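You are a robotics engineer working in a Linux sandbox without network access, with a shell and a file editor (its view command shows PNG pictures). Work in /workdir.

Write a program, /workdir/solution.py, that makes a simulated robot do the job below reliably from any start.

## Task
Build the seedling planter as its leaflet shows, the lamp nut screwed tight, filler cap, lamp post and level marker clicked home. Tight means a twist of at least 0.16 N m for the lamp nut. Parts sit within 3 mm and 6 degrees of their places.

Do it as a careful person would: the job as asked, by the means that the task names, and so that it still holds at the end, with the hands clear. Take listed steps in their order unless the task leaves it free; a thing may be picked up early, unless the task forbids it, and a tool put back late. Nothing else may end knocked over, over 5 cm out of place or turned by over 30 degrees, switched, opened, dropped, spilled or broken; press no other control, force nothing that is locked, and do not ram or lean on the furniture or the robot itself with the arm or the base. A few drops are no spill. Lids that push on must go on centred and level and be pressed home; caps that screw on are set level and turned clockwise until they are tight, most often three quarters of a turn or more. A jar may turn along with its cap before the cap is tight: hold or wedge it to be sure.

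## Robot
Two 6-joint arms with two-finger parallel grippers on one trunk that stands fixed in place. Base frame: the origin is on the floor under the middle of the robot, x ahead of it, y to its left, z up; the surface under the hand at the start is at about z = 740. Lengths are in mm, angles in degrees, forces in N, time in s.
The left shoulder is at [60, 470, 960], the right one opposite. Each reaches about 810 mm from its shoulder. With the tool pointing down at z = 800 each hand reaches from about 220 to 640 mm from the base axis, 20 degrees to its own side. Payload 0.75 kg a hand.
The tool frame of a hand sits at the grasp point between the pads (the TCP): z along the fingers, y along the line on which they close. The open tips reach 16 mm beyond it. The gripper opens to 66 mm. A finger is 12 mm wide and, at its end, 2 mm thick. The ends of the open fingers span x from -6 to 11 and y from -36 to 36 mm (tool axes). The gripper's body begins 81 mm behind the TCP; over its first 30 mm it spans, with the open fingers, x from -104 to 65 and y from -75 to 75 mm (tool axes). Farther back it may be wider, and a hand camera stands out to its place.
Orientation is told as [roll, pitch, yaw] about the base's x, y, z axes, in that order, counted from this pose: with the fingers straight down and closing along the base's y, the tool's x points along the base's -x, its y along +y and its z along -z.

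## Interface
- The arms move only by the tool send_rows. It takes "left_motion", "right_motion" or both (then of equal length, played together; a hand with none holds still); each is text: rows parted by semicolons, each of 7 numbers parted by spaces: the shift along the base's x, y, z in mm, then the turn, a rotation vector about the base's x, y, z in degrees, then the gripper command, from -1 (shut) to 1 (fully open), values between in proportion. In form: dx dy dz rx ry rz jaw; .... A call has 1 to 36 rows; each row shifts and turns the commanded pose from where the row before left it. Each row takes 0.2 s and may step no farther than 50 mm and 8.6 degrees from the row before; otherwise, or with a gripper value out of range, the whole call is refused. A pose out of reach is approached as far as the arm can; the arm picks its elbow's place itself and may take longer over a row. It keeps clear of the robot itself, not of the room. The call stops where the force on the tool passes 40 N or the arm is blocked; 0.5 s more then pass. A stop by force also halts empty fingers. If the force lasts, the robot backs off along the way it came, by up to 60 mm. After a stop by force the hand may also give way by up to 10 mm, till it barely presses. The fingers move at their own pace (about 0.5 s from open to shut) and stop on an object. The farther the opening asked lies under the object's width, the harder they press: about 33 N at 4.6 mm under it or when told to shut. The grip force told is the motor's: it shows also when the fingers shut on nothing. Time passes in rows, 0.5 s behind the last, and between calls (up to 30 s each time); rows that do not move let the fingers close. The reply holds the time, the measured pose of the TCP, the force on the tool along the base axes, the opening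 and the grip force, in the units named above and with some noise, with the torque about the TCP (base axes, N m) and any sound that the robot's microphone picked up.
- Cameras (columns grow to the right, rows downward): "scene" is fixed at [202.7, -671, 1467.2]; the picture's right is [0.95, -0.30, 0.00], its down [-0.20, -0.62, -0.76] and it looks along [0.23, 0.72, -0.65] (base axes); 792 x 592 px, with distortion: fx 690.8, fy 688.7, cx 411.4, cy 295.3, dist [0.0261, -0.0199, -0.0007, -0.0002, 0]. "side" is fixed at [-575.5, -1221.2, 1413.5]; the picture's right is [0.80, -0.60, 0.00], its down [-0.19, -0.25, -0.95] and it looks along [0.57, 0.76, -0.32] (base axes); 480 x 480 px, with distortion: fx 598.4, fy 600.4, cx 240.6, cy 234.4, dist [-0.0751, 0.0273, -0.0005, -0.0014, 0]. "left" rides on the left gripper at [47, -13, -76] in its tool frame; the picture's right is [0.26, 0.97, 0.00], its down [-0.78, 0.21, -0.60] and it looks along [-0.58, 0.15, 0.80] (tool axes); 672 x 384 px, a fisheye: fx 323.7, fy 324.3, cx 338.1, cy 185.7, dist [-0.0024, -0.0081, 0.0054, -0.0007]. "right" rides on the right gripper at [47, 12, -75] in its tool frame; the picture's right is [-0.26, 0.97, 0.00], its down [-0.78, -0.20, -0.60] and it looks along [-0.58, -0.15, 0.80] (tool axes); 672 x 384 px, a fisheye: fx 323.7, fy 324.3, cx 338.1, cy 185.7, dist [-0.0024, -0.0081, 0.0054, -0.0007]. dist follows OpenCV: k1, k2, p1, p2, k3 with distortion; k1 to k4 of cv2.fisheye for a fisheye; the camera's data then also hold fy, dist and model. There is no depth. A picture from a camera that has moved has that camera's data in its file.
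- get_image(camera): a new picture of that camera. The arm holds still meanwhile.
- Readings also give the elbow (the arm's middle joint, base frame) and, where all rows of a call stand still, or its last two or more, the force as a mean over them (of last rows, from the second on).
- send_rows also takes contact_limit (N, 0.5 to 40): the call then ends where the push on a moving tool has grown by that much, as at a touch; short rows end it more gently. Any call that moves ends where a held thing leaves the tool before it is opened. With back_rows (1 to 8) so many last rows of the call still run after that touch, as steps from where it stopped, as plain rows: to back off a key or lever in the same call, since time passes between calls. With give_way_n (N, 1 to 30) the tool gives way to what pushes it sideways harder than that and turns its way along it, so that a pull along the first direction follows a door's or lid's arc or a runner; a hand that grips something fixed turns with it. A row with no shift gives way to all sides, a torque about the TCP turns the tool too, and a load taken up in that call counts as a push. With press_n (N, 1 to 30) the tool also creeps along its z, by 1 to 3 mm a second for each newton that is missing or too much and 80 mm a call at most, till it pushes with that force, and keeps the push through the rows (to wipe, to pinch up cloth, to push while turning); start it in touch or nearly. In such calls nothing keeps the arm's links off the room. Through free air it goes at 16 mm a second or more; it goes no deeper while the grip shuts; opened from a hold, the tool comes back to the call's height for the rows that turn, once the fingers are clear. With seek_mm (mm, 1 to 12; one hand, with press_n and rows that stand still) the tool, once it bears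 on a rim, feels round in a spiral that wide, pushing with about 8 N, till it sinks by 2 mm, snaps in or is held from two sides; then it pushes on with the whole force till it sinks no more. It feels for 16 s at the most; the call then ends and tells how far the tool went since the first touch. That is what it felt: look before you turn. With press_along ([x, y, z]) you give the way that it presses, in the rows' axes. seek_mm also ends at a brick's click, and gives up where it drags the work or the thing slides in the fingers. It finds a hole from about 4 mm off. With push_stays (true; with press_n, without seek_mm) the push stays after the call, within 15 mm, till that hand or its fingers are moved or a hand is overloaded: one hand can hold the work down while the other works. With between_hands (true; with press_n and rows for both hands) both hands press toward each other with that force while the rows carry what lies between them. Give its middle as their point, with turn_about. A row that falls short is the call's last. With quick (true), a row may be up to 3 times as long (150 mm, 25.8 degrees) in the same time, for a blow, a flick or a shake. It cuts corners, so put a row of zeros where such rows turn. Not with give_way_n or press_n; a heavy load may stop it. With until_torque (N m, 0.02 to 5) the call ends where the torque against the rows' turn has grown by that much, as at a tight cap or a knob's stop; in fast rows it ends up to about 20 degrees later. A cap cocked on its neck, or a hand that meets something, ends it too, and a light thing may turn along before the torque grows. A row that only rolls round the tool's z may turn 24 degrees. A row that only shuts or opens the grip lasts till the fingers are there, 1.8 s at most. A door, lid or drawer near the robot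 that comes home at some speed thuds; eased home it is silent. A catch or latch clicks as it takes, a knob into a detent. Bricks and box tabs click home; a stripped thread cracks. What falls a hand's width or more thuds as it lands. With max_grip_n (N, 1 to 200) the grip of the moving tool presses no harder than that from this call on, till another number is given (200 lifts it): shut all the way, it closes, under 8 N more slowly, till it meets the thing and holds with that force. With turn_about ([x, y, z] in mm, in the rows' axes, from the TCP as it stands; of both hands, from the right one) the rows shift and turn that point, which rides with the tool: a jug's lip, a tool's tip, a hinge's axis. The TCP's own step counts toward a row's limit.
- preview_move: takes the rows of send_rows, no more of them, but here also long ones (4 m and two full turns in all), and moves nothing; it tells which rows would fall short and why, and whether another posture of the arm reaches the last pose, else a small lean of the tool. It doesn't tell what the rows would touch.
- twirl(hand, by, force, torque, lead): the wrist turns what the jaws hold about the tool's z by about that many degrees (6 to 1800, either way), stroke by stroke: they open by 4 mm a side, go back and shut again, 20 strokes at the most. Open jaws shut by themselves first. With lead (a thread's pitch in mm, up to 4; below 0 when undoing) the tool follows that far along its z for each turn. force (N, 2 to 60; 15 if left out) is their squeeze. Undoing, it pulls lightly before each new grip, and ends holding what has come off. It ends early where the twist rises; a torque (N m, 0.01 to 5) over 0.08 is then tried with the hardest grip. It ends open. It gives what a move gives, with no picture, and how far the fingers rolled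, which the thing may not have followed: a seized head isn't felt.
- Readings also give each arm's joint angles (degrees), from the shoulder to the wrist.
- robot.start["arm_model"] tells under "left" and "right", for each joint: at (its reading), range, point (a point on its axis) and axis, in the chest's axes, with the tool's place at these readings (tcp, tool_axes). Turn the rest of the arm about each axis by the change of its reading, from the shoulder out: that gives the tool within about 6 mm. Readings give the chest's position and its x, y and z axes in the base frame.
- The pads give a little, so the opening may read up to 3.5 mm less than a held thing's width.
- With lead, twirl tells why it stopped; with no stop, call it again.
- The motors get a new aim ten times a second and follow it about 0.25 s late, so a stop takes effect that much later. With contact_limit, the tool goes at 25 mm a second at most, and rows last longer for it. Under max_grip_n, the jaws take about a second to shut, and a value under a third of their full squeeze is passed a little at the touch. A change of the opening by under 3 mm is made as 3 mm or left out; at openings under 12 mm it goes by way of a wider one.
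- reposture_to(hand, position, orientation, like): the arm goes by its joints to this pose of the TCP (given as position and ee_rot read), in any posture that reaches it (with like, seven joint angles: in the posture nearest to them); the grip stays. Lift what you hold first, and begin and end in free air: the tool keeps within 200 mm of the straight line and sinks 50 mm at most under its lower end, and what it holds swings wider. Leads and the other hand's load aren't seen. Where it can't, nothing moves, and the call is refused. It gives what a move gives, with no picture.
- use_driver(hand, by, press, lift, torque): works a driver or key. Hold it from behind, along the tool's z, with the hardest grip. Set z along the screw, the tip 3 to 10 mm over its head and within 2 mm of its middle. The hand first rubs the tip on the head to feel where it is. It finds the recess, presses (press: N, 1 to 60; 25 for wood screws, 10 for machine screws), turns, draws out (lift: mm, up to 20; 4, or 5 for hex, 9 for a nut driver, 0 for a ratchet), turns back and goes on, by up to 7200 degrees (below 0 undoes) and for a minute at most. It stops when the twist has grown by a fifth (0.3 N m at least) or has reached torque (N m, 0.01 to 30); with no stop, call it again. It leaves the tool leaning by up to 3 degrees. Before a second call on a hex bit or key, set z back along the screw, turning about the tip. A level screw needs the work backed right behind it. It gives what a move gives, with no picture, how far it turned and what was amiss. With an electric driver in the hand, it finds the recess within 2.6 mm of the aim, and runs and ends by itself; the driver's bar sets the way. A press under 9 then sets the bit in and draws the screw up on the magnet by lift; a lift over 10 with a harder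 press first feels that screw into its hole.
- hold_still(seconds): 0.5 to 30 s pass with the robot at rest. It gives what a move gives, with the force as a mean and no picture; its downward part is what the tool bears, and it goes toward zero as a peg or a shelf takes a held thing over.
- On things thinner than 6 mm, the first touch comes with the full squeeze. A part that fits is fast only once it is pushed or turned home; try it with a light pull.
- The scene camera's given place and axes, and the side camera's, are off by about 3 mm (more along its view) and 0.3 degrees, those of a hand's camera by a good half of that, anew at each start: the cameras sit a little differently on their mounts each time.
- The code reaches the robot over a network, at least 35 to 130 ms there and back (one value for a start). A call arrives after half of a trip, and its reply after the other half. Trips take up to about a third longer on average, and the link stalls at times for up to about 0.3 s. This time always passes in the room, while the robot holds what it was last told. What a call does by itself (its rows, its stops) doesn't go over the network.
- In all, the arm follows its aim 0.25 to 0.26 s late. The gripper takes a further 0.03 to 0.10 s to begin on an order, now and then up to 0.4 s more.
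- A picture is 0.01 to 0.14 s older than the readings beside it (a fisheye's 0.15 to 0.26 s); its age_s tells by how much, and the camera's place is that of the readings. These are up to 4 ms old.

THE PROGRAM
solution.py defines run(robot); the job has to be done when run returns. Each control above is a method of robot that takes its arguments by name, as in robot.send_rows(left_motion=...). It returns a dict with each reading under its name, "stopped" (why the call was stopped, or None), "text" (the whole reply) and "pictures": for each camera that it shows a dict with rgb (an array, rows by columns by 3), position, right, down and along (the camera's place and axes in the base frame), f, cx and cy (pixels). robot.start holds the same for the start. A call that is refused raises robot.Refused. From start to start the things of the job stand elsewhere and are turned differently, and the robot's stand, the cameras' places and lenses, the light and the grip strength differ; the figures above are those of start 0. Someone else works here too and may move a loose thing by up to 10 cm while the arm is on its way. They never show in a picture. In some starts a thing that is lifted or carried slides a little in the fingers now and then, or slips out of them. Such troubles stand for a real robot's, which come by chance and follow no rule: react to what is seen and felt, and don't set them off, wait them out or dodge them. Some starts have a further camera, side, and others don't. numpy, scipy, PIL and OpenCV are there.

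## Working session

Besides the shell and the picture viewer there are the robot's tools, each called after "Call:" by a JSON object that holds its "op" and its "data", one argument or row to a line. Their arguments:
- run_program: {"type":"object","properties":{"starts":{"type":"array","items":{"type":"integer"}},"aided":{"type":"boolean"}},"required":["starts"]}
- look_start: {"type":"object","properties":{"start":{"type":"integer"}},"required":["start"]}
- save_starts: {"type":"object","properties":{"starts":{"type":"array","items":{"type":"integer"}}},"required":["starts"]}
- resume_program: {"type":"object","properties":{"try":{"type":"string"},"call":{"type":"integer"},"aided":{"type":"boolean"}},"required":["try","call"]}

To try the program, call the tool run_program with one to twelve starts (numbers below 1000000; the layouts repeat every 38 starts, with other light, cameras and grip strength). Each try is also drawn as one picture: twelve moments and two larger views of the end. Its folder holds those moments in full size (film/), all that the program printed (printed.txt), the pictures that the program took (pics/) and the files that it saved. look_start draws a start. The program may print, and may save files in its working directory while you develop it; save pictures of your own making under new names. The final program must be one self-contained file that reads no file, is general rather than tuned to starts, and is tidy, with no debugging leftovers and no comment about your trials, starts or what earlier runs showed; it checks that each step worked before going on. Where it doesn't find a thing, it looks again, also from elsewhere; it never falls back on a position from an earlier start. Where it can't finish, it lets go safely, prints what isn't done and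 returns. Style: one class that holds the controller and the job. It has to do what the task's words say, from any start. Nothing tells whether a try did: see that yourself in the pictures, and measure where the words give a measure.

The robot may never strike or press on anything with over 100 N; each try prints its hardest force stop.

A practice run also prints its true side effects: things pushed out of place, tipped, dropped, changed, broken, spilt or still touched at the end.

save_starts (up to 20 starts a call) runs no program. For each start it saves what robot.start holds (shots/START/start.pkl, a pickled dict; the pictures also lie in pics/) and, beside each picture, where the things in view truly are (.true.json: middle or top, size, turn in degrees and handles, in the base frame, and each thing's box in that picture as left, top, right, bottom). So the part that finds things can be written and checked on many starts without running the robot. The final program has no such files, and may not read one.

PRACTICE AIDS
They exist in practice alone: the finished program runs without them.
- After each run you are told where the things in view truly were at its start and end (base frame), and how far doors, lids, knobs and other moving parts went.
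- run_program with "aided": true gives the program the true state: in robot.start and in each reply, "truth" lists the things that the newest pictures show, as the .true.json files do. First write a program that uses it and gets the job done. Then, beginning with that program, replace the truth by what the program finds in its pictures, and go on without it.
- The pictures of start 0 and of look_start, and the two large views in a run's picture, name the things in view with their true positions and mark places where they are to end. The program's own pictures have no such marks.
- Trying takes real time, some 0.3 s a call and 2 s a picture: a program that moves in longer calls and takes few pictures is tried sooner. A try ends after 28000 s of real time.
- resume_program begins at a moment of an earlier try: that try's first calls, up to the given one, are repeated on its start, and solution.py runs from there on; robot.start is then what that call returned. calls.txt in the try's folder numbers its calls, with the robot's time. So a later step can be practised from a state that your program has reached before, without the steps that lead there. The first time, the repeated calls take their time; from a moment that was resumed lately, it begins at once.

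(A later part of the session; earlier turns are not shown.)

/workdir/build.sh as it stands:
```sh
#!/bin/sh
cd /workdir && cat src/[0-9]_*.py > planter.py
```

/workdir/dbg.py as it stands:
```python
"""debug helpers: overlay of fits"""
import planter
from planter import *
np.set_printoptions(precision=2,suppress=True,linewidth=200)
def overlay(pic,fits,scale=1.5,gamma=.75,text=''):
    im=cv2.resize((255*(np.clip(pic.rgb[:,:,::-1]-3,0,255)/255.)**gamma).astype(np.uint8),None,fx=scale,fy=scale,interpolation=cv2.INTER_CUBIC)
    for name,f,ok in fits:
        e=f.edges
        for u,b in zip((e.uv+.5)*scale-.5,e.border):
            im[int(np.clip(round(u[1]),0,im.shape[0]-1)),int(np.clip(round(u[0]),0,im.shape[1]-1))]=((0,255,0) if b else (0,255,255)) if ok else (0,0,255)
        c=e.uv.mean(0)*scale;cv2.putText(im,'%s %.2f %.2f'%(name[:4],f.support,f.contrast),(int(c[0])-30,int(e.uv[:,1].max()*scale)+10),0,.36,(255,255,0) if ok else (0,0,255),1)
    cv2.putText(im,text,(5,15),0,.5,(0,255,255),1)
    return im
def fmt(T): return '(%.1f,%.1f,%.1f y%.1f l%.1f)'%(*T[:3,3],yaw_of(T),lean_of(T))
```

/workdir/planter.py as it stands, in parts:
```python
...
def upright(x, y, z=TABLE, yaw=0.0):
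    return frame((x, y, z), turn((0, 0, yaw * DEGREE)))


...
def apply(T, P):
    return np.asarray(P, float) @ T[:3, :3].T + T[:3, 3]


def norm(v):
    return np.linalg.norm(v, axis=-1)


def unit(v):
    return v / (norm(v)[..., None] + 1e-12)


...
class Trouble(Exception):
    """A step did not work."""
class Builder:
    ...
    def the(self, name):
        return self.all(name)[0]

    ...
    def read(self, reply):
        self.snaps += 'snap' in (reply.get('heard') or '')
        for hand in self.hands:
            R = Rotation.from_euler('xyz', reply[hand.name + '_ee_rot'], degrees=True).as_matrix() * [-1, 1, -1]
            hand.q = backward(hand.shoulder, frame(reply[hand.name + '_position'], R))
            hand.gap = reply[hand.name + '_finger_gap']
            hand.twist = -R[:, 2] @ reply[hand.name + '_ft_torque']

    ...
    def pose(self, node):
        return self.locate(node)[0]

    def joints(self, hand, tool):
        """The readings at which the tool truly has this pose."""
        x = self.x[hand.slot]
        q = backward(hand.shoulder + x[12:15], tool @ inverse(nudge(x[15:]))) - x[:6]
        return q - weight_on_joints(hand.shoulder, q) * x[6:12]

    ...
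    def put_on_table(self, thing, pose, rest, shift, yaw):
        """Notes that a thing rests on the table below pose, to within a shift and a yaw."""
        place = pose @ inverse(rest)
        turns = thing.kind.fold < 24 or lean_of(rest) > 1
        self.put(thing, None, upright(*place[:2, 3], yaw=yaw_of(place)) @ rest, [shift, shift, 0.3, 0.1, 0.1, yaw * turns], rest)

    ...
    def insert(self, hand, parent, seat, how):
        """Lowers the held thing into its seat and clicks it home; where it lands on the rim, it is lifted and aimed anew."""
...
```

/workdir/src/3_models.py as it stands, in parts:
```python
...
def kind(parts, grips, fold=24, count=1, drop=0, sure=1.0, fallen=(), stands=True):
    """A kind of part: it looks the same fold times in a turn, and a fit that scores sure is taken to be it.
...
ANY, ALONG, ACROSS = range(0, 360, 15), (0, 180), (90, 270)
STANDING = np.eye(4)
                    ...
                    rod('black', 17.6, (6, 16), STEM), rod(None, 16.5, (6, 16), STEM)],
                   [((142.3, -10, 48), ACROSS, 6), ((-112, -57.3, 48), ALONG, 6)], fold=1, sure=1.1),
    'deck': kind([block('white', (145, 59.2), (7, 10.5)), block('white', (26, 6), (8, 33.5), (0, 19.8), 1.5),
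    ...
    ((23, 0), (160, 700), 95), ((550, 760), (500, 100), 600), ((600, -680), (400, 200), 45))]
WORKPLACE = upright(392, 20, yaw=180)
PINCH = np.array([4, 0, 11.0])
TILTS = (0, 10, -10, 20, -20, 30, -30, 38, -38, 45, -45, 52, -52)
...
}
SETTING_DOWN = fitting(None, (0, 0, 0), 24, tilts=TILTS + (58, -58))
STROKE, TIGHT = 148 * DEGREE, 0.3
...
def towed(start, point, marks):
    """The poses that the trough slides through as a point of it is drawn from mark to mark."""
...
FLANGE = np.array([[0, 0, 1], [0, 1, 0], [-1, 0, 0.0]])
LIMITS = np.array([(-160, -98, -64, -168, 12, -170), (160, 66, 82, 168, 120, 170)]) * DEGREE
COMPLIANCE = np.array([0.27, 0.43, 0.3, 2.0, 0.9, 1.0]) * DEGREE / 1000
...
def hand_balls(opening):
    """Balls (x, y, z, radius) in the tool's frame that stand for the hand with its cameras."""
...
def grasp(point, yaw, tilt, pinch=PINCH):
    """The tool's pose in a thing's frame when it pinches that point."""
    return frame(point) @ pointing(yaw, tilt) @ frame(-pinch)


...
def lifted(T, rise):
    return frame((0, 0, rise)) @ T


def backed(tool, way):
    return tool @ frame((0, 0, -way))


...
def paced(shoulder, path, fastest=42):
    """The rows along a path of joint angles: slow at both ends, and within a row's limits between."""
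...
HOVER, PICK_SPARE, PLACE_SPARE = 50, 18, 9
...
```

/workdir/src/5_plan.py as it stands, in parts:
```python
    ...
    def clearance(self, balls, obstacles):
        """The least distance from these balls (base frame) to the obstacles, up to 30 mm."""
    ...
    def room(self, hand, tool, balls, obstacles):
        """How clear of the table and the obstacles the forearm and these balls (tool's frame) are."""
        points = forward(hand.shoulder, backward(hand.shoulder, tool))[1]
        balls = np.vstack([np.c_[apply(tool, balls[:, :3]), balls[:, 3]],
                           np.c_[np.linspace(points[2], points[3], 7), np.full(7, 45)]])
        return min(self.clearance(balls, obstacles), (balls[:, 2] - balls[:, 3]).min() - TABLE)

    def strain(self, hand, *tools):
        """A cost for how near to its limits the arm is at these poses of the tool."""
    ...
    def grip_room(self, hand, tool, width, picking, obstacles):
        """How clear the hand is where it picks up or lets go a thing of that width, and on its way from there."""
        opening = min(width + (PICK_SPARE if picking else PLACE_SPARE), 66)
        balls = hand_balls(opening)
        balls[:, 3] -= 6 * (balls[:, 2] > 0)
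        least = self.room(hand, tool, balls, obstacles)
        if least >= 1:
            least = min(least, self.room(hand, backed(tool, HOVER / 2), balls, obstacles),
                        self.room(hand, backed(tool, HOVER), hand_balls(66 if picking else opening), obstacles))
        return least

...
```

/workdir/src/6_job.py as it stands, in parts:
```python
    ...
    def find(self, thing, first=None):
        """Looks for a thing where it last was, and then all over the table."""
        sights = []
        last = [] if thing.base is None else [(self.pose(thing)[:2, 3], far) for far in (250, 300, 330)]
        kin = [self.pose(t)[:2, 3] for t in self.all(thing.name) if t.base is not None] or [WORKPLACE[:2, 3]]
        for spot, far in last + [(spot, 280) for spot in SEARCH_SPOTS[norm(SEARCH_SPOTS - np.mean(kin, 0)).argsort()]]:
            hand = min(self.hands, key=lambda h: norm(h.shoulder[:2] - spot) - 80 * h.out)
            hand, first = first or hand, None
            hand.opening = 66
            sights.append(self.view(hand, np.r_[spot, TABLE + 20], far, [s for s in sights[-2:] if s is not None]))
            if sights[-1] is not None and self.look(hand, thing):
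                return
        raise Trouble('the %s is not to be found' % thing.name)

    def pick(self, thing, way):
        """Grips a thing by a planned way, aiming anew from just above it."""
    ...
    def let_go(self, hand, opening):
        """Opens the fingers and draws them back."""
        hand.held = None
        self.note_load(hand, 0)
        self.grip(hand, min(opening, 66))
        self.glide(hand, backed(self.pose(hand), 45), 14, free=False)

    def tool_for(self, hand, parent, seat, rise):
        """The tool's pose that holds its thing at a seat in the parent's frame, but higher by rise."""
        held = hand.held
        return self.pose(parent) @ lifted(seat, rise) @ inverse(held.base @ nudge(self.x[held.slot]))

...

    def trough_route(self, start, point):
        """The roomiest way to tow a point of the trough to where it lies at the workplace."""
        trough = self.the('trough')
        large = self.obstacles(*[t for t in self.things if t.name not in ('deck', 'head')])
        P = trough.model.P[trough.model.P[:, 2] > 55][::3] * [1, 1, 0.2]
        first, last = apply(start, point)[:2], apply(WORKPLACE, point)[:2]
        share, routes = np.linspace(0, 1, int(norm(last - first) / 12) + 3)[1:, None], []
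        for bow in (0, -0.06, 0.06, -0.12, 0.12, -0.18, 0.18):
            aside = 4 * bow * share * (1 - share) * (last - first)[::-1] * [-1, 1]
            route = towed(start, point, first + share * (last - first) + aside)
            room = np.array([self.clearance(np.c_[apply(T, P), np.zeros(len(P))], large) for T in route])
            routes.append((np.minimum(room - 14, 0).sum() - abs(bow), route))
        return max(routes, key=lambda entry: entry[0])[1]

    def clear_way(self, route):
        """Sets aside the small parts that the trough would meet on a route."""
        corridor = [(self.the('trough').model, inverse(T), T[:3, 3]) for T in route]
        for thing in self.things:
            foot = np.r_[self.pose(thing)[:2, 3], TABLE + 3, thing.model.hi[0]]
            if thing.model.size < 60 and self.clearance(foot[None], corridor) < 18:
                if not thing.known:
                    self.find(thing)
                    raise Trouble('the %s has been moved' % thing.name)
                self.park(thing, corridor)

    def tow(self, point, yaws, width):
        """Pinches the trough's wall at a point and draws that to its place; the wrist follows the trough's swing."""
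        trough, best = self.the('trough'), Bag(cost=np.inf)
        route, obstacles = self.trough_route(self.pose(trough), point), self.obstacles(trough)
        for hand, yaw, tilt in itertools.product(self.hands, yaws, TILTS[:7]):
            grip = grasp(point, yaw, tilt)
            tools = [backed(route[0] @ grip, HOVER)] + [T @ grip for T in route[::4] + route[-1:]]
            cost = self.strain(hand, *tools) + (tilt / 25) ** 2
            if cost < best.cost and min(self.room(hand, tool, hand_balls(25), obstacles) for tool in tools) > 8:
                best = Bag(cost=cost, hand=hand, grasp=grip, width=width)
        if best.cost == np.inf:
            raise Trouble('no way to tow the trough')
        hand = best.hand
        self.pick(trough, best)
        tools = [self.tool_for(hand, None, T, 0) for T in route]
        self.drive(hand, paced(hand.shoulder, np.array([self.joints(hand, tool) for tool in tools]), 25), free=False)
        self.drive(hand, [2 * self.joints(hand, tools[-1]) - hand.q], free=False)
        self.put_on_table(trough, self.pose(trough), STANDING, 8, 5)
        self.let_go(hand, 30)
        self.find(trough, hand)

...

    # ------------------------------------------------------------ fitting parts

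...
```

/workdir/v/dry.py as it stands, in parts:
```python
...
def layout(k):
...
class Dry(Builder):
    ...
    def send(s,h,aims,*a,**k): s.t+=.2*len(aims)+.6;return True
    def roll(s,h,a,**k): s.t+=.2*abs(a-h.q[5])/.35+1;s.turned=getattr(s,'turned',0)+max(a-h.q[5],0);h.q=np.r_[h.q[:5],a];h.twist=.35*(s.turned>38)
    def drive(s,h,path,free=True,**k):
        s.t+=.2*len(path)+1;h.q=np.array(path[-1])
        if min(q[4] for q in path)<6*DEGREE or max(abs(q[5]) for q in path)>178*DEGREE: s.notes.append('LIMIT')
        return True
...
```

```bash
cd /workdir && sed -i 's/LIMITS = np.array(\[(-160, -98, -64, -168, 12, -170), (160, 66, 82, 168, 120, 170)\])/LIMITS = np.array([(-160, -98, -64, -168, 10, -170), (160, 68.5, 82, 168, 120, 170)])/; s/tilts=TILTS + (58, -58))/tilts=TILTS + (48, -48, 58, -58))/' src/3_models.py && ./build.sh && time OMP_NUM_THREADS=1 python v/dry.py
```

```text
0 t=62 pics=9 cpu=3 floL0/0P capL0/0P marR0/-10P 
   FAIL Trouble('no way to tow the trough')
1 t=675 pics=111 cpu=19 floL0/0P capL0/-10P marR0/0P capR1/-20 potL4/-45 pluL1/-20 domR1/-20 domR6/-52P domR2/-30 posR2/-38 
   FAIL Trouble('no free way for the right hand')
2 t=819 pics=127 cpu=20 pumR0/0P floL0/0P capR0/10P marR0/0P pumL1/-10 capR1/-20 pluL1/-30 domR1/-20 domR2/-30 posR2/-38 
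   FAIL Trouble('the nut does not get tight')
3 t=856 pics=130 cpu=21 pumL2/20P floL0/0P capL0/-10P marR0/0P pumL2/-20 capR1/-20 potL4/-45 domR1/-20 posR3/45P domR3/-38 posR4/-45 
   FAIL Trouble('the nut does not get tight')
4 t=819 pics=127 cpu=20 pumL0/0P floL0/0P capL0/-10P marR0/0P troR1/20 capR1/-20 pluL2/-38 domR1/-20 domR2/-30 posR2/-38 
   FAIL Trouble('the nut does not get tight')
5 t=838 pics=127 cpu=19 pumL0/-10P floL0/0P capL0/-10P marR0/0P capR1/-20 potL1/20 pluL1/-30 domR1/-20 domR2/-30 posR2/-38 
   FAIL Trouble('the nut does not get tight')
6 t=859 pics=130 cpu=20 pumL0/0P floL0/0P capR0/-10P marR0/0P troR1/-10 capR1/-20 pluL1/-20 pluL2/-30 domR0/-20 posR3/45P domR3/-38 posR4/-52 
   FAIL Trouble('the nut does not get tight')
7 t=816 pics=127 cpu=21 pumL0/0P floL0/10P capR0/10P marR0/-10P capR1/-20 potL1/20 pluL2/-38 domR1/-20 domR3/-38 posR2/-38 
   FAIL Trouble('the nut does not get tight')
8 t=823 pics=127 cpu=22 pumL0/0P floL0/0P capR0/-10P marL0/0P capR1/-20 pluL4/-38 domR1/-20 domR3/-38 posR2/-38 
   FAIL Trouble('the nut does not get tight')
9 t=841 pics=127 cpu=18 pumL0/0P floR0/0P capL0/0P marR0/0P troR1/-10 capL1/-20 potL1/-30 pluL4/-45 domR0/-20 domR4/-45 posR2/-38 
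   FAIL Trouble('the nut does not get tight')
10 t=819 pics=124 cpu=19 floL0/0P capL0/0P marL0/-10P troR1/20 capL1/-20 potL2/-30 pluL2/-38 domR1/-20 domR2/-30 posR2/-38 
   FAIL Trouble('the nut does not get tight')
11 t=835 pics=130 cpu=19 pumL0/0P floL0/0P capL0/-10P marL0/0P troR1/20 capR1/-20 domR1/-20 domR5/-48P domR2/-30 posR2/-38 
   FAIL Trouble('the nut does not get tight')
12 t=837 pics=127 cpu=18 pumL0/0P floL0/0P capL0/-10P marR0/0P capR1/-20 potL4/-45 pluL2/-38 domR1/-20 domR3/-38 posR2/-38 
   FAIL Trouble('the nut does not get tight')
13 t=823 pics=127 cpu=15 pumL0/0P floL0/0P capL0/-10P marR0/0P capR1/-20 potL4/-45 domR0/-20 domR2/-30 posR2/-38 
   FAIL Trouble('the nut does not get tight')
14 t=843 pics=127 cpu=16 pumL0/0P floL0/0P capL0/-10P marR0/0P capR1/-20 potL4/-45 pluL1/-20 domR1/-20 domR2/-30 posR2/-38 
   FAIL Trouble('the nut does not get tight')
15 t=847 pics=130 cpu=17 pumL0/0P floL0/0P capL0/0P marR0/0P troR1/-10 capL1/-20 potL1/20 pluL3/-38 domR0/-20 posR3/45P domR6/-52 posR4/-52 
   FAIL Trouble('the nut does not get tight')
16 t=815 pics=124 cpu=15 floL0/0P capR0/0P marR0/0P troR1/20 capR1/-20 potL2/-30 pluL1/-20 domR1/-20 domR2/-30 posR2/-38 
   FAIL Trouble('the nut does not get tight')
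17 t=853 pics=130 cpu=19 pumL0/0P floL0/0P capL0/-10P marR0/0P capR1/-20 potL1/20 pluL4/-45 domR1/-20 posR3/45P domR6/-52 posR4/-52 
   FAIL Trouble('the nut does not get tight')
18 t=840 pics=130 cpu=18 pumL0/0P floL0/0P capL0/-10P marR0/0P troR1/-10 capR1/-20 potL1/20 pluL1/-30 domR0/-20 posR3/45P domR3/-38 posR4/-52 
   FAIL Trouble('the nut does not get tight')
19 t=835 pics=127 cpu=16 pumL0/0P floL0/10P capR0/-10P marR0/0P capR1/-20 potL1/20 pluL2/-38 domR1/-20 domR2/-38 posR2/-38 
   FAIL Trouble('the nut does not get tight')
20 t=850 pics=130 cpu=17 pumL0/0P floL0/10P capR0/10P marR0/0P capR1/-20 potL1/20 pluL1/-20 domR1/-20 domR10/52P domR2/-30 posR2/-38 
   FAIL Trouble('the nut does not get tight')
21 t=832 pics=127 cpu=16 pumL0/-10P floL0/0P capR0/10P marR0/0P capR1/-20 potL1/-30 pluL1/-20 domR1/-20 domR2/-30 posR2/-38 
   FAIL Trouble('the nut does not get tight')
22 t=826 pics=127 cpu=16 pumL0/0P floL0/0P capR0/0P marR0/0P troR1/-10 capR1/-20 potL3/-38 pluL1/-20 domR1/-20 domR3/-38 posR2/-38 
   FAIL Trouble('the nut does not get tight')
23 t=830 pics=127 cpu=19 floL0/0P capL0/-10P marR0/0P troR1/20 decL2/0 capR1/-20 potL1/20 pluL6/-52 domR0/-20 posR3/45P domR2/-38 posR4/-45 
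   FAIL Trouble('the nut does not get tight')
24 t=850 pics=130 cpu=21 pumL1/0P floL0/0P capL0/-10P marL0/0P troR1/20 decL1/0 capR1/-20 potL1/-10 pluL4/-45 domR0/-20 posR4/48P domR6/-52 posR4/-52 
   FAIL Trouble('the nut does not get tight')
25 t=789 pics=124 cpu=19 pumL0/0P floL0/0P capR0/-10P capR1/-20 domR1/-20 domR2/-30 posR2/-38 
   FAIL Trouble('the nut does not get tight')
26 t=856 pics=130 cpu=21 pumL0/0P floL0/0P capL0/-10P marR0/0P capR1/-20 potL1/-30 pluL1/-20 domR1/-20 posR4/45P domR6/-52 posR4/-38 
   FAIL Trouble('the nut does not get tight')
27 t=880 pics=130 cpu=22 pumL0/0P floL0/10P capR0/-10P marL0/0P troR1/-10 capR1/-20 potL4/-38 pluL3/-38 domR1/-20 posR3/45P domR4/-45 posR4/-45 
   FAIL Trouble('the nut does not get tight')
28 t=860 pics=130 cpu=21 pumL0/0P floL0/10P capL0/0P marR0/0P capL1/-20 potL4/-38 pluL1/-30 domR0/-20 posR3/45P domR5/-38 posR4/-52 
   FAIL Trouble('the nut does not get tight')
29 t=864 pics=133 cpu=21 pumL0/0P floL0/10P capR0/10P marR0/0P troR1/20 capR1/-20 potL1/-30 domR0/-20 posR3/45P domR5/-48P domR2/-30 posR4/-52 
   FAIL Trouble('the nut does not get tight')
30 t=826 pics=130 cpu=19 pumL0/0P floL0/0P capL0/-10P marR0/0P capR1/-20 pluL2/-30P potL6/-52 domR1/-20 domR2/-30 posR2/-38 
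   FAIL Trouble('the nut does not get tight')
31 t=842 pics=130 cpu=19 pumL0/0P floL0/0P capR0/-10P marR0/0P capR1/-20 potL4/-38 pluL6/-52 domR1/-20 posR3/45P domR6/-52 posR4/-52 
   FAIL Trouble('the nut does not get tight')
32 t=837 pics=127 cpu=18 pumL0/0P floL0/10P capR0/10P marR0/0P capR1/-20 potL2/-30 pluL2/-30 domR1/-20 domR2/-30 posR2/-38 
   FAIL Trouble('the nut does not get tight')
33 t=686 pics=114 cpu=16 pumL0/0P floL0/0P capL0/-10P marR0/0P troR1/-10 capR1/-20 potL1/-30 pluL1/-30 domR1/-20 posR3/45P domR4/-45 posR4/-52 
   FAIL Trouble('no free way for the right hand')
34 t=826 pics=130 cpu=17 pumL0/0P floL0/0P capR0/-10P marR0/0P troR1/-10 capR1/-20 potL1/20 domR1/-20 posR3/45P domR3/-38 posR3/-38 
   FAIL Trouble('the nut does not get tight')
35 t=856 pics=130 cpu=18 pumL0/0P floR0/-10P capR0/0P marR0/0P troR1/20 capR1/-20 pluL2/-38 domR0/-20 posR3/45P domR3/-38 posR3/-38 
   FAIL Trouble('the nut does not get tight')
36 t=823 pics=127 cpu=16 pumL0/0P floL0/0P capL0/-10P marR0/0P troR1/-10 capR1/-20 pluL1/-20 domR1/-20 domR2/-30 posR2/-38 
   FAIL Trouble('the nut does not get tight')
37 t=806 pics=124 cpu=15 pumL0/0P floL0/0P capL0/-10P capR1/-20 potL1/-30 pluL1/-30 domR1/-20 domR2/-30 posR2/-38 
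   FAIL Trouble('the nut does not get tight')
real	5m50.342s
user	11m21.363s
sys	0m0.165s
```

```bash
cd /workdir && python - <<'E'
s=open('v/dry.py').read()
s=s.replace("def roll(s,h,a,**k): s.t+=","def roll(s,h,a,**k):\n        if k and getattr(s,'turned',0)>38: a=h.q[5]\n        s.t+=")
open('v/dry.py','w').write(s)
E
OMP_NUM_THREADS=1 python v/dry.py -v 0 2>&1 | tail -22 & OMP_NUM_THREADS=1 python v/dry.py -v 1 2>&1 | tail -22; wait; python - <<'E'
import sys;sys.path.insert(0,'/workdir');sys.path.insert(0,'/workdir/v')
from dry import *
for k in (0,1,33):
    print(k,{n:[fmt(T) for T in v] for n,v in layout(k).items() if n not in('pot','plug','dome')})
E
```

```text
PICK float (433.0,188.0,740.0 y0.0 l0.0) left cost 0.0 tilt 0 [-37.  37.  -1.  -0.  51.   8.]
   drop (262.0,180.0,740.0 y0.0 l0.0) [-55.  22.  29.   0.  37. -10.]
PICK cap (446.7,127.2,740.0 y0.0 l0.0) left cost 0.0 tilt 0 [-42.  48. -17.  -0.  56.  33.]
   drop (302.0,240.0,740.0 y0.0 l0.0) [-44.  23.  34.  -0.  31.  31.]
PICK marker (424.1,0.7,740.0 y-0.0 l0.0) right cost 0.2 tilt -10 [ 50.  58. -36.   7.  58. 136.]
   drop (262.0,-100.0,740.0 y15.0 l0.0) [ 57.  31.  20.  14.  30. 121.]
0 t=62 pics=9 cpu=3 floL0/0P capL0/0P marR0/-10P 
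   FAIL Traceback (most recent call last):
  File "/workdir/v/dry.py", line 60, in one
    try: b.job()
         ~~~~~^^
  File "/workdir/v/dry.py", line 54, in job
    s.fetch_trough()
    ~~~~~~~~~~~~~~^^
  File "/workdir/planter.py", line 1434, in fetch_trough
    self.tow(*due[0])
    ~~~~~~~~^^^^^^^^^
  File "/workdir/planter.py", line 1410, in tow
    raise Trouble('no way to tow the trough')
planter.Trouble: no way to tow the trough

  File "/workdir/v/dry.py", line 60, in one
    try: b.job()
         ~~~~~^^
  File "/workdir/v/dry.py", line 56, in job
    for how in fs: s.fit_in(n,how)
                   ~~~~~~~~^^^^^^^
  File "/workdir/planter.py", line 1573, in fit_in
    self.take(thing, way)
    ~~~~~~~~~^^^^^^^^^^^^
  File "/workdir/planter.py", line 1284, in take
    self.pick(thing, way)
    ~~~~~~~~~^^^^^^^^^^^^
  File "/workdir/v/dry.py", line 49, in pick
    s.notes.append('%s%s%.0f/%.0f'%(t.name[:3],w.hand.name[0].upper(),w.cost,tilt));return super().pick(t,w)
                                                                                           ~~~~~~~~~~~~^^^^^
  File "/workdir/planter.py", line 1253, in pick
    self.travel(hand, backed(planned @ way.grasp, HOVER))
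    ~~~~~~~~~~~^^^^^^^^^^^^^^^^^^^^^^^^^^^^^^^^^^^^^^^^^^
  File "/workdir/planter.py", line 1202, in travel
    raise Trouble('no free way for the %s hand' % hand.name)
planter.Trouble: no free way for the right hand

0 {'trough': ['(590.2,126.9,740.0 y-80.0 l0.0)'], 'pump': ['(373.0,220.0,740.0 y-100.0 l0.0)'], 'float': ['(433.0,188.0,740.0 y0.0 l0.0)'], 'deck': ['(502.0,387.0,740.0 y0.0 l0.0)'], 'head': ['(522.6,-193.9,740.0 y174.7 l0.0)'], 'post': ['(686.0,-194.0,740.0 y0.0 l0.0)'], 'cap': ['(446.7,127.2,740.0 y0.0 l0.0)'], 'nut': ['(443.8,-173.4,740.0 y0.0 l0.0)'], 'marker': ['(424.1,0.7,740.0 y-0.0 l0.0)']}
1 {'trough': ['(556.1,38.8,740.0 y-99.0 l0.0)'], 'pump': ['(397.0,163.0,740.0 y-114.0 l0.0)'], 'float': ['(413.0,79.0,740.0 y0.0 l0.0)'], 'deck': ['(548.0,278.0,740.0 y5.0 l0.0)'], 'head': ['(533.9,-290.0,740.0 y179.4 l0.0)'], 'post': ['(686.0,-296.0,740.0 y0.0 l0.0)'], 'cap': ['(406.7,11.9,740.0 y0.0 l0.0)'], 'nut': ['(398.6,-145.4,740.0 y-0.0 l0.0)'], 'marker': ['(446.4,-120.1,740.0 y-0.0 l0.0)']}
33 {'trough': ['(547.9,62.7,740.0 y-89.0 l0.0)'], 'pump': ['(378.0,141.0,740.0 y-63.0 l0.0)'], 'float': ['(433.0,126.0,740.0 y0.0 l0.0)'], 'deck': ['(551.0,298.0,740.0 y0.0 l0.0)'], 'head': ['(512.4,-276.8,740.0 y169.8 l0.0)'], 'post': ['(686.0,-296.0,740.0 y0.0 l0.0)'], 'cap': ['(393.8,41.3,740.0 y-0.0 l0.0)'], 'nut': ['(384.0,-133.1,740.0 y0.0 l0.0)'], 'marker': ['(383.7,-56.7,740.0 y-0.0 l0.0)']}
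```

```bash
cd /workdir && python - <<'E'
s=open('src/6_job.py').read()
a=s.index("    def trough_route(self");b=s.index("    def clear_way(")
s=s[:a]+'''    def trough_room(self, pose):
        """How clear of the large parts the trough would be at a pose."""
        P = self.the('trough').model.P
        P = apply(pose, P[P[:, 2] > 55][::3] * [1, 1, 0.2])
        return self.clearance(np.c_[P, 0 * P[:, 0]], self.obstacles(*[t for t in self.things if t.name not in ('deck', 'head')]))

    def trough_route(self, start, point, target):
        """The roomiest way to tow a point of the trough to a target."""
        first, last = apply(start, point)[:2], target[:2]
        share, routes = np.linspace(0, 1, int(norm(last - first) / 12) + 3)[1:, None], []
        for bow in (0, -0.06, 0.06, -0.12, 0.12, -0.18, 0.18):
            aside = 4 * bow * share * (1 - share) * (last - first)[::-1] * [-1, 1]
            route = towed(start, point, first + share * (last - first) + aside)
            routes.append((sum(min(self.trough_room(T) - 14, 0) for T in route) - abs(bow), route))
        return max(routes, key=lambda entry: entry[0])[1]

'''+s[b:]
a=s.index("    def tow(self");b=s.index("    # ------------------------------------------------------------ fitting parts")
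s=s[:a]+'''    def tow(self, grip, route):
        """Pinches the trough's wall and draws it along a route; the wrist follows its swing. Returns whether a hand could."""
        trough, best, (point, yaws, width) = self.the('trough'), Bag(cost=np.inf), grip
        obstacles = self.obstacles(trough)
        for hand, yaw, tilt in itertools.product(self.hands, yaws, TILTS[:7]):
            held = grasp(point, yaw, tilt)
            tools = [backed(route[0] @ held, HOVER)] + [T @ held for T in route[::4] + route[-1:]]
            cost = self.strain(hand, *tools) + (tilt / 25) ** 2
            if cost < best.cost and min(self.room(hand, tool, hand_balls(25), obstacles) for tool in tools) > 8:
                best = Bag(cost=cost, hand=hand, grasp=held, width=width)
        if best.cost == np.inf:
            return False
        hand = best.hand
        self.pick(trough, best)
        tools = [self.tool_for(hand, None, T, 0) for T in route]
        self.drive(hand, paced(hand.shoulder, np.array([self.joints(hand, tool) for tool in tools]), 25), free=False)
        self.drive(hand, [2 * self.joints(hand, tools[-1]) - hand.q], free=False)
        self.put_on_table(trough, self.pose(trough), STANDING, 8, 5)
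        self.let_go(hand, 30)
        self.find(trough, hand)
        return True

    def fetch_trough(self):
        """Tows the trough, end by end, to where both arms reach all of it; from too far off, by its side at first."""
        trough = self.the('trough')
        workplace = max(WORKPLACES, key=lambda pose: min(self.trough_room(pose), 20))
        *ends, side = trough.kind.grips
        for _ in range(7):
            if not trough.known:
                self.find(trough)
            start = self.pose(trough)
            tows = []
            for grip in ends:
                here, target = tows[-1][1][-1] if tows else start, apply(workplace, grip[0])
                if norm(apply(here, grip[0]) - target) > 12:
                    tows.append((grip, self.trough_route(here, grip[0], target)))
            if not tows:
                return
            self.clear_way([start] + [T for _, route in tows for T in route])
            if not self.tow(*tows[0]):
                route = self.trough_route(start, side[0], apply(start, side[0]) + 80 * unit(workplace[:3, 3] - start[:3, 3]))
                self.clear_way(route)
                if not self.tow(side, route):
                    raise Trouble('no way to tow the trough')

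'''+s[b:]
s=s.replace("or [WORKPLACE[:2, 3]]","or [WORKPLACES[0][:2, 3]]")
open('src/6_job.py','w').write(s)
s=open('src/3_models.py').read()
s=s.replace("[((142.3, -10, 48), ACROSS, 6), ((-112, -57.3, 48), ALONG, 6)], fold=1","[((142.3, -10, 48), ACROSS, 6), ((-112, -57.3, 48), ALONG, 6), ((0, -57.3, 48), ALONG, 6)], fold=1")
s=s.replace("WORKPLACE = upright(392, 20, yaw=180)","WORKPLACES = [upright(392, y, yaw=180) for y in (20, 32, 8, 44, 56, -4)]")
open('src/3_models.py','w').write(s)
s=open('src/5_plan.py').read()
s=s.replace("""            least = min(least, self.room(hand, backed(tool, HOVER / 2), balls, obstacles),
                        self.room(hand, backed(tool, HOVER), hand_balls(66 if picking else opening), obstacles))
""","""            wide = hand_balls(66 if picking else opening)
            least = min(least, self.room(hand, backed(tool, HOVER / 2), balls, obstacles),
                        *(self.room(hand, lifted(backed(tool, HOVER), rise), wide, obstacles) for rise in (0, 45, 90)))
""")
open('src/5_plan.py','w').write(s)
E
./build.sh; OMP_NUM_THREADS=1 python v/dry.py -v 0 2>&1 | tail -72 & OMP_NUM_THREADS=1 python v/dry.py 1 33 2>&1 | tail -22; wait
```

```text
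1 t=812 pics=125 cpu=31 floL0/0P capL0/-10P marR0/0P capR1/-20 potL4/-45 pluL1/-20 domR1/-20 domR6/-52P domR2/-30 posR2/-38
33 t=686 pics=114 cpu=29 pumL0/0P floL0/0P capL0/-10P marR0/0P troR1/-10 capR1/-20 potL1/-30 pluL1/-30 domR1/-20 posR3/45P domR4/-45 posR4/-52 nutR3/0 
   FAIL Trouble('no free way for the right hand')
PICK pump (373.0,220.0,740.0 y-100.0 l0.0) left cost 0.0 tilt 0 [-38.  30.  18.   0.  40. -28.]
   drop (262.0,220.0,740.0 y-100.0 l0.0) [-51.  20.  36.   0.  31. -41.]
PICK float (433.0,188.0,740.0 y0.0 l0.0) left cost 0.0 tilt 0 [-37.  37.  -1.  -0.  51.   8.]
   drop (342.0,240.0,740.0 y0.0 l0.0) [-39.  23.  26.   0.  38.   6.]
PICK cap (446.7,127.2,740.0 y0.0 l0.0) left cost 0.1 tilt -10 [-42.  56. -33.   1.  74.   3.]
   drop (262.0,300.0,740.0 y0.0 l0.0) [-41.  21.  41.   1.  36.   3.]
PICK marker (424.1,0.7,740.0 y-0.0 l0.0) left cost 0.2 tilt -10 [ -50.   58.  -35.   -7.   58. -136.]
   drop (262.0,-60.0,740.0 y-15.0 l0.0) [ -67.   52.  -23.   -8.   51. -137.]
PICK trough (590.2,126.9,740.0 y-80.0 l0.0) left cost 0.2 tilt 10 [-34.  55. -38.  -8.  64.  48.]
   drop (514.4,102.0,740.0 y-77.9 l0.0) [-42.  45. -19.  -7.  53.  40.]
PICK trough (514.4,102.0,740.0 y-77.9 l0.0) left cost 0.0 tilt 0 [-44.  51. -32.  -0.  68.  34.]
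   drop (439.0,76.0,740.0 y-75.7 l0.0) [-52.  45. -19.   0.  62.  24.]
PICK float (342.0,240.0,740.0 y0.0 l0.0) left cost 0.1 tilt -10 [-40.  28.  17.   1.  52.   5.]
   drop (262.0,480.0,740.0 y0.0 l0.0) [-5.  8. 56. 12. 32. 30.]
PICK trough (439.0,76.0,740.0 y-75.7 l0.0) right cost 0.0 tilt 0 [  45.   55.  -40.    0.   72. -149.]
   drop (349.8,167.6,740.0 y-130.6 l0.0) [ 71.  55. -40.   0.  72. -69.]
PICK trough (349.8,167.6,740.0 y-130.6 l0.0) left cost 0.0 tilt 0 [-29.  21.  26.   0.  40. -78.]
   drop (394.6,51.2,740.0 y-177.5 l0.0) [-38.  56. -41.  -0.  73. -41.]
PICK pump (262.0,220.0,740.0 y-100.0 l0.0) left cost 0.3 tilt -10 [-47.  24.  30.  -9.  42. -30.]
   drop (440.7,25.0,746.0 y-177.5 l0.0) [ -47.   54.  -31.   -8.   57. -136.]
PICK float (262.0,480.0,740.0 y0.0 l0.0) left cost 0.2 tilt -10 [ 11.   7.  57. -14.  31. -37.]
   drop (291.0,16.7,746.0 y-177.5 l0.0) [ -60.   38.   -3.   -9.   45. -132.]
PICK deck (502.0,387.0,740.0 y0.0 l0.0) left cost 0.3 tilt 0 [-8. 36.  5.  0. 46. -8.]
   drop (394.6,51.2,796.0 y-177.5 l0.0) [-53.  48. -31.  -0.  71. 125.]
PICK marker (262.0,-60.0,740.0 y-15.0 l0.0) right cost 0.0 tilt 0 [ 64.  39.   2.   0.  46. -26.]
   drop (291.0,16.7,822.5 y-177.5 l0.0) [ 65.  45. -28.   0.  71. -28.]
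PICK cap (262.0,300.0,740.0 y0.0 l0.0) left cost 0.7 tilt -20 [-31.  25.  36. -14.  45. -20.]
   drop (500.8,25.8,807.0 y-177.5 l0.0) [ -42.   52.  -35.  -12.   54. -144.]
PICK pot (309.0,417.0,740.0 y0.0 l0.0) left cost 0.1 tilt 0 [-12.   9.  51.  -0.  28.  33.]
   drop (288.7,68.7,774.5 y-177.5 l0.0) [-60.  32.  -1.   0.  57. -18.]
PICK pot (409.0,490.0,740.0 y0.0 l0.0) left cost 0.0 tilt 0 [  4.  21.  30.   0.  37. -56.]
   drop (358.7,71.7,774.5 y-177.5 l0.0) [ -53.   37.  -10.   -0.   61. -115.]
PICK pot (661.0,528.0,740.0 y0.0 l0.0) left cost 0.1 tilt -10 [  3.  58. -41.   7.  64. 135.]
   drop (428.6,74.7,774.5 y-177.5 l0.0) [-51.  47. -29.  10.  70.  78.]
PICK pot (688.0,434.0,740.0 y0.0 l0.0) left cost 0.5 tilt 20 [ -2.  56. -35.  -6.  48.  16.]
   drop (498.5,77.7,774.5 y-177.5 l0.0) [-44.  43. -19.   7.  44. -20.]
PICK plug (413.0,595.0,740.0 y0.0 l0.0) left cost 0.1 tilt -10 [14. 26. 20. 11. 48. 52.]
   drop (288.7,68.7,776.5 y-177.5 l0.0) [-59.  38. -12.  -3.  71. -15.]
PICK plug (503.0,570.0,740.0 y0.0 l0.0) left cost 0.0 tilt 0 [13. 34.  3. -0. 51. 13.]
   drop (358.7,71.7,776.5 y-177.5 l0.0) [-53.  37. -12.   0.  63. -55.]
PICK plug (576.0,566.0,740.0 y0.0 l0.0) left cost 0.0 tilt 0 [ 10.  46. -21.  -0.  62.  10.]
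   drop (428.6,74.7,776.5 y-177.5 l0.0) [-47.  46. -29.   0.  70. -49.]
PICK plug (726.0,499.0,740.0 y0.0 l0.0) left cost 1.2 tilt -30 [   6.   57.  -36.  -16.   39. -150.]
   drop (498.5,77.7,776.5 y-177.5 l0.0) [-48.  39.  -9.  28.  36. 126.]
PICK dome (392.0,-276.0,740.0 y0.0 l0.0) right cost 0.2 tilt 10 [ 26.  25.  26.  16.  33. -77.]
   drop (288.7,68.7,806.5 y-177.5 l0.0) [ 66.  49. -35.   5.  64. -29.]
PICK dome (481.0,-271.0,740.0 y0.0 l0.0) right cost 0.6 tilt -20 [ 18.  47. -14.  16.  69.  42.]
   drop (358.7,71.7,806.5 y-177.5 l0.0) [ 56.  53. -41.  17.  63. 123.]
PICK dome (565.0,-283.0,740.0 y0.0 l0.0) right cost 1.3 tilt -30 [  9.  54. -25.  32.  66.  70.]
   drop (428.6,74.7,806.5 y-177.5 l0.0) [ 49.  56. -43.  24.  54. 127.]
PICK dome (677.0,-260.0,740.0 y0.0 l0.0) right cost 3.5 tilt -38 [ 10.  60. -34.  41.  43. 105.]
   drop (498.5,77.7,806.5 y-177.5 l0.0) [ 46.  61. -50.  26.  46. 136.]
PICK post (686.0,-194.0,740.0 y0.0 l0.0) right cost 2.1 tilt -38 [  29.   50.  -42.  -23.   48. -141.]
   drop (397.9,-26.9,766.5 y-177.5 l0.0) [  65.   29.  -11.  -40.   56. -100.]
PICK head (522.6,-193.9,740.0 y174.7 l0.0) right cost 0.2 tilt 10 [ 28.  48. -17.  10.  51. -63.]
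   drop (397.9,-26.9,921.5 y-177.5 l0.0) [ 50.  38. -35.   7.  77. -43.]
0 t=716 pics=118 cpu=34 pumL0/0P floL0/0P capL0/-10P marL0/-10P troL0/10 troL0/0 floL0/-10P troR0/0 troL0/0 pumL0/-10 floL0/-10 decL0/0 marR0/0 capL1/-20 potL0/0 potL0/0 potL0/-10 potL1/20 pluL0/-10 pluL0/0 pluL0/0 pluL1/-30 domR0/10 domR1/-20 domR1/-30 domR3/-38 posR2/-38 heaR0/10 
   FAIL Traceback (most recent call last):
  File "/workdir/v/dry.py", line 60, in one
    try: b.job()
         ~~~~~^^
  File "/workdir/v/dry.py", line 56, in job
    for how in fs: s.fit_in(n,how)
                   ~~~~~~~~^^^^^^^
  File "/workdir/planter.py", line 1582, in fit_in
    thing, way = self.choose(name, how)
                 ~~~~~~~~~~~^^^^^^^^^^^
  File "/workdir/planter.py", line 1577, in choose
    raise Trouble('no way to carry the %s' % name)
planter.Trouble: no way to carry the nut
```

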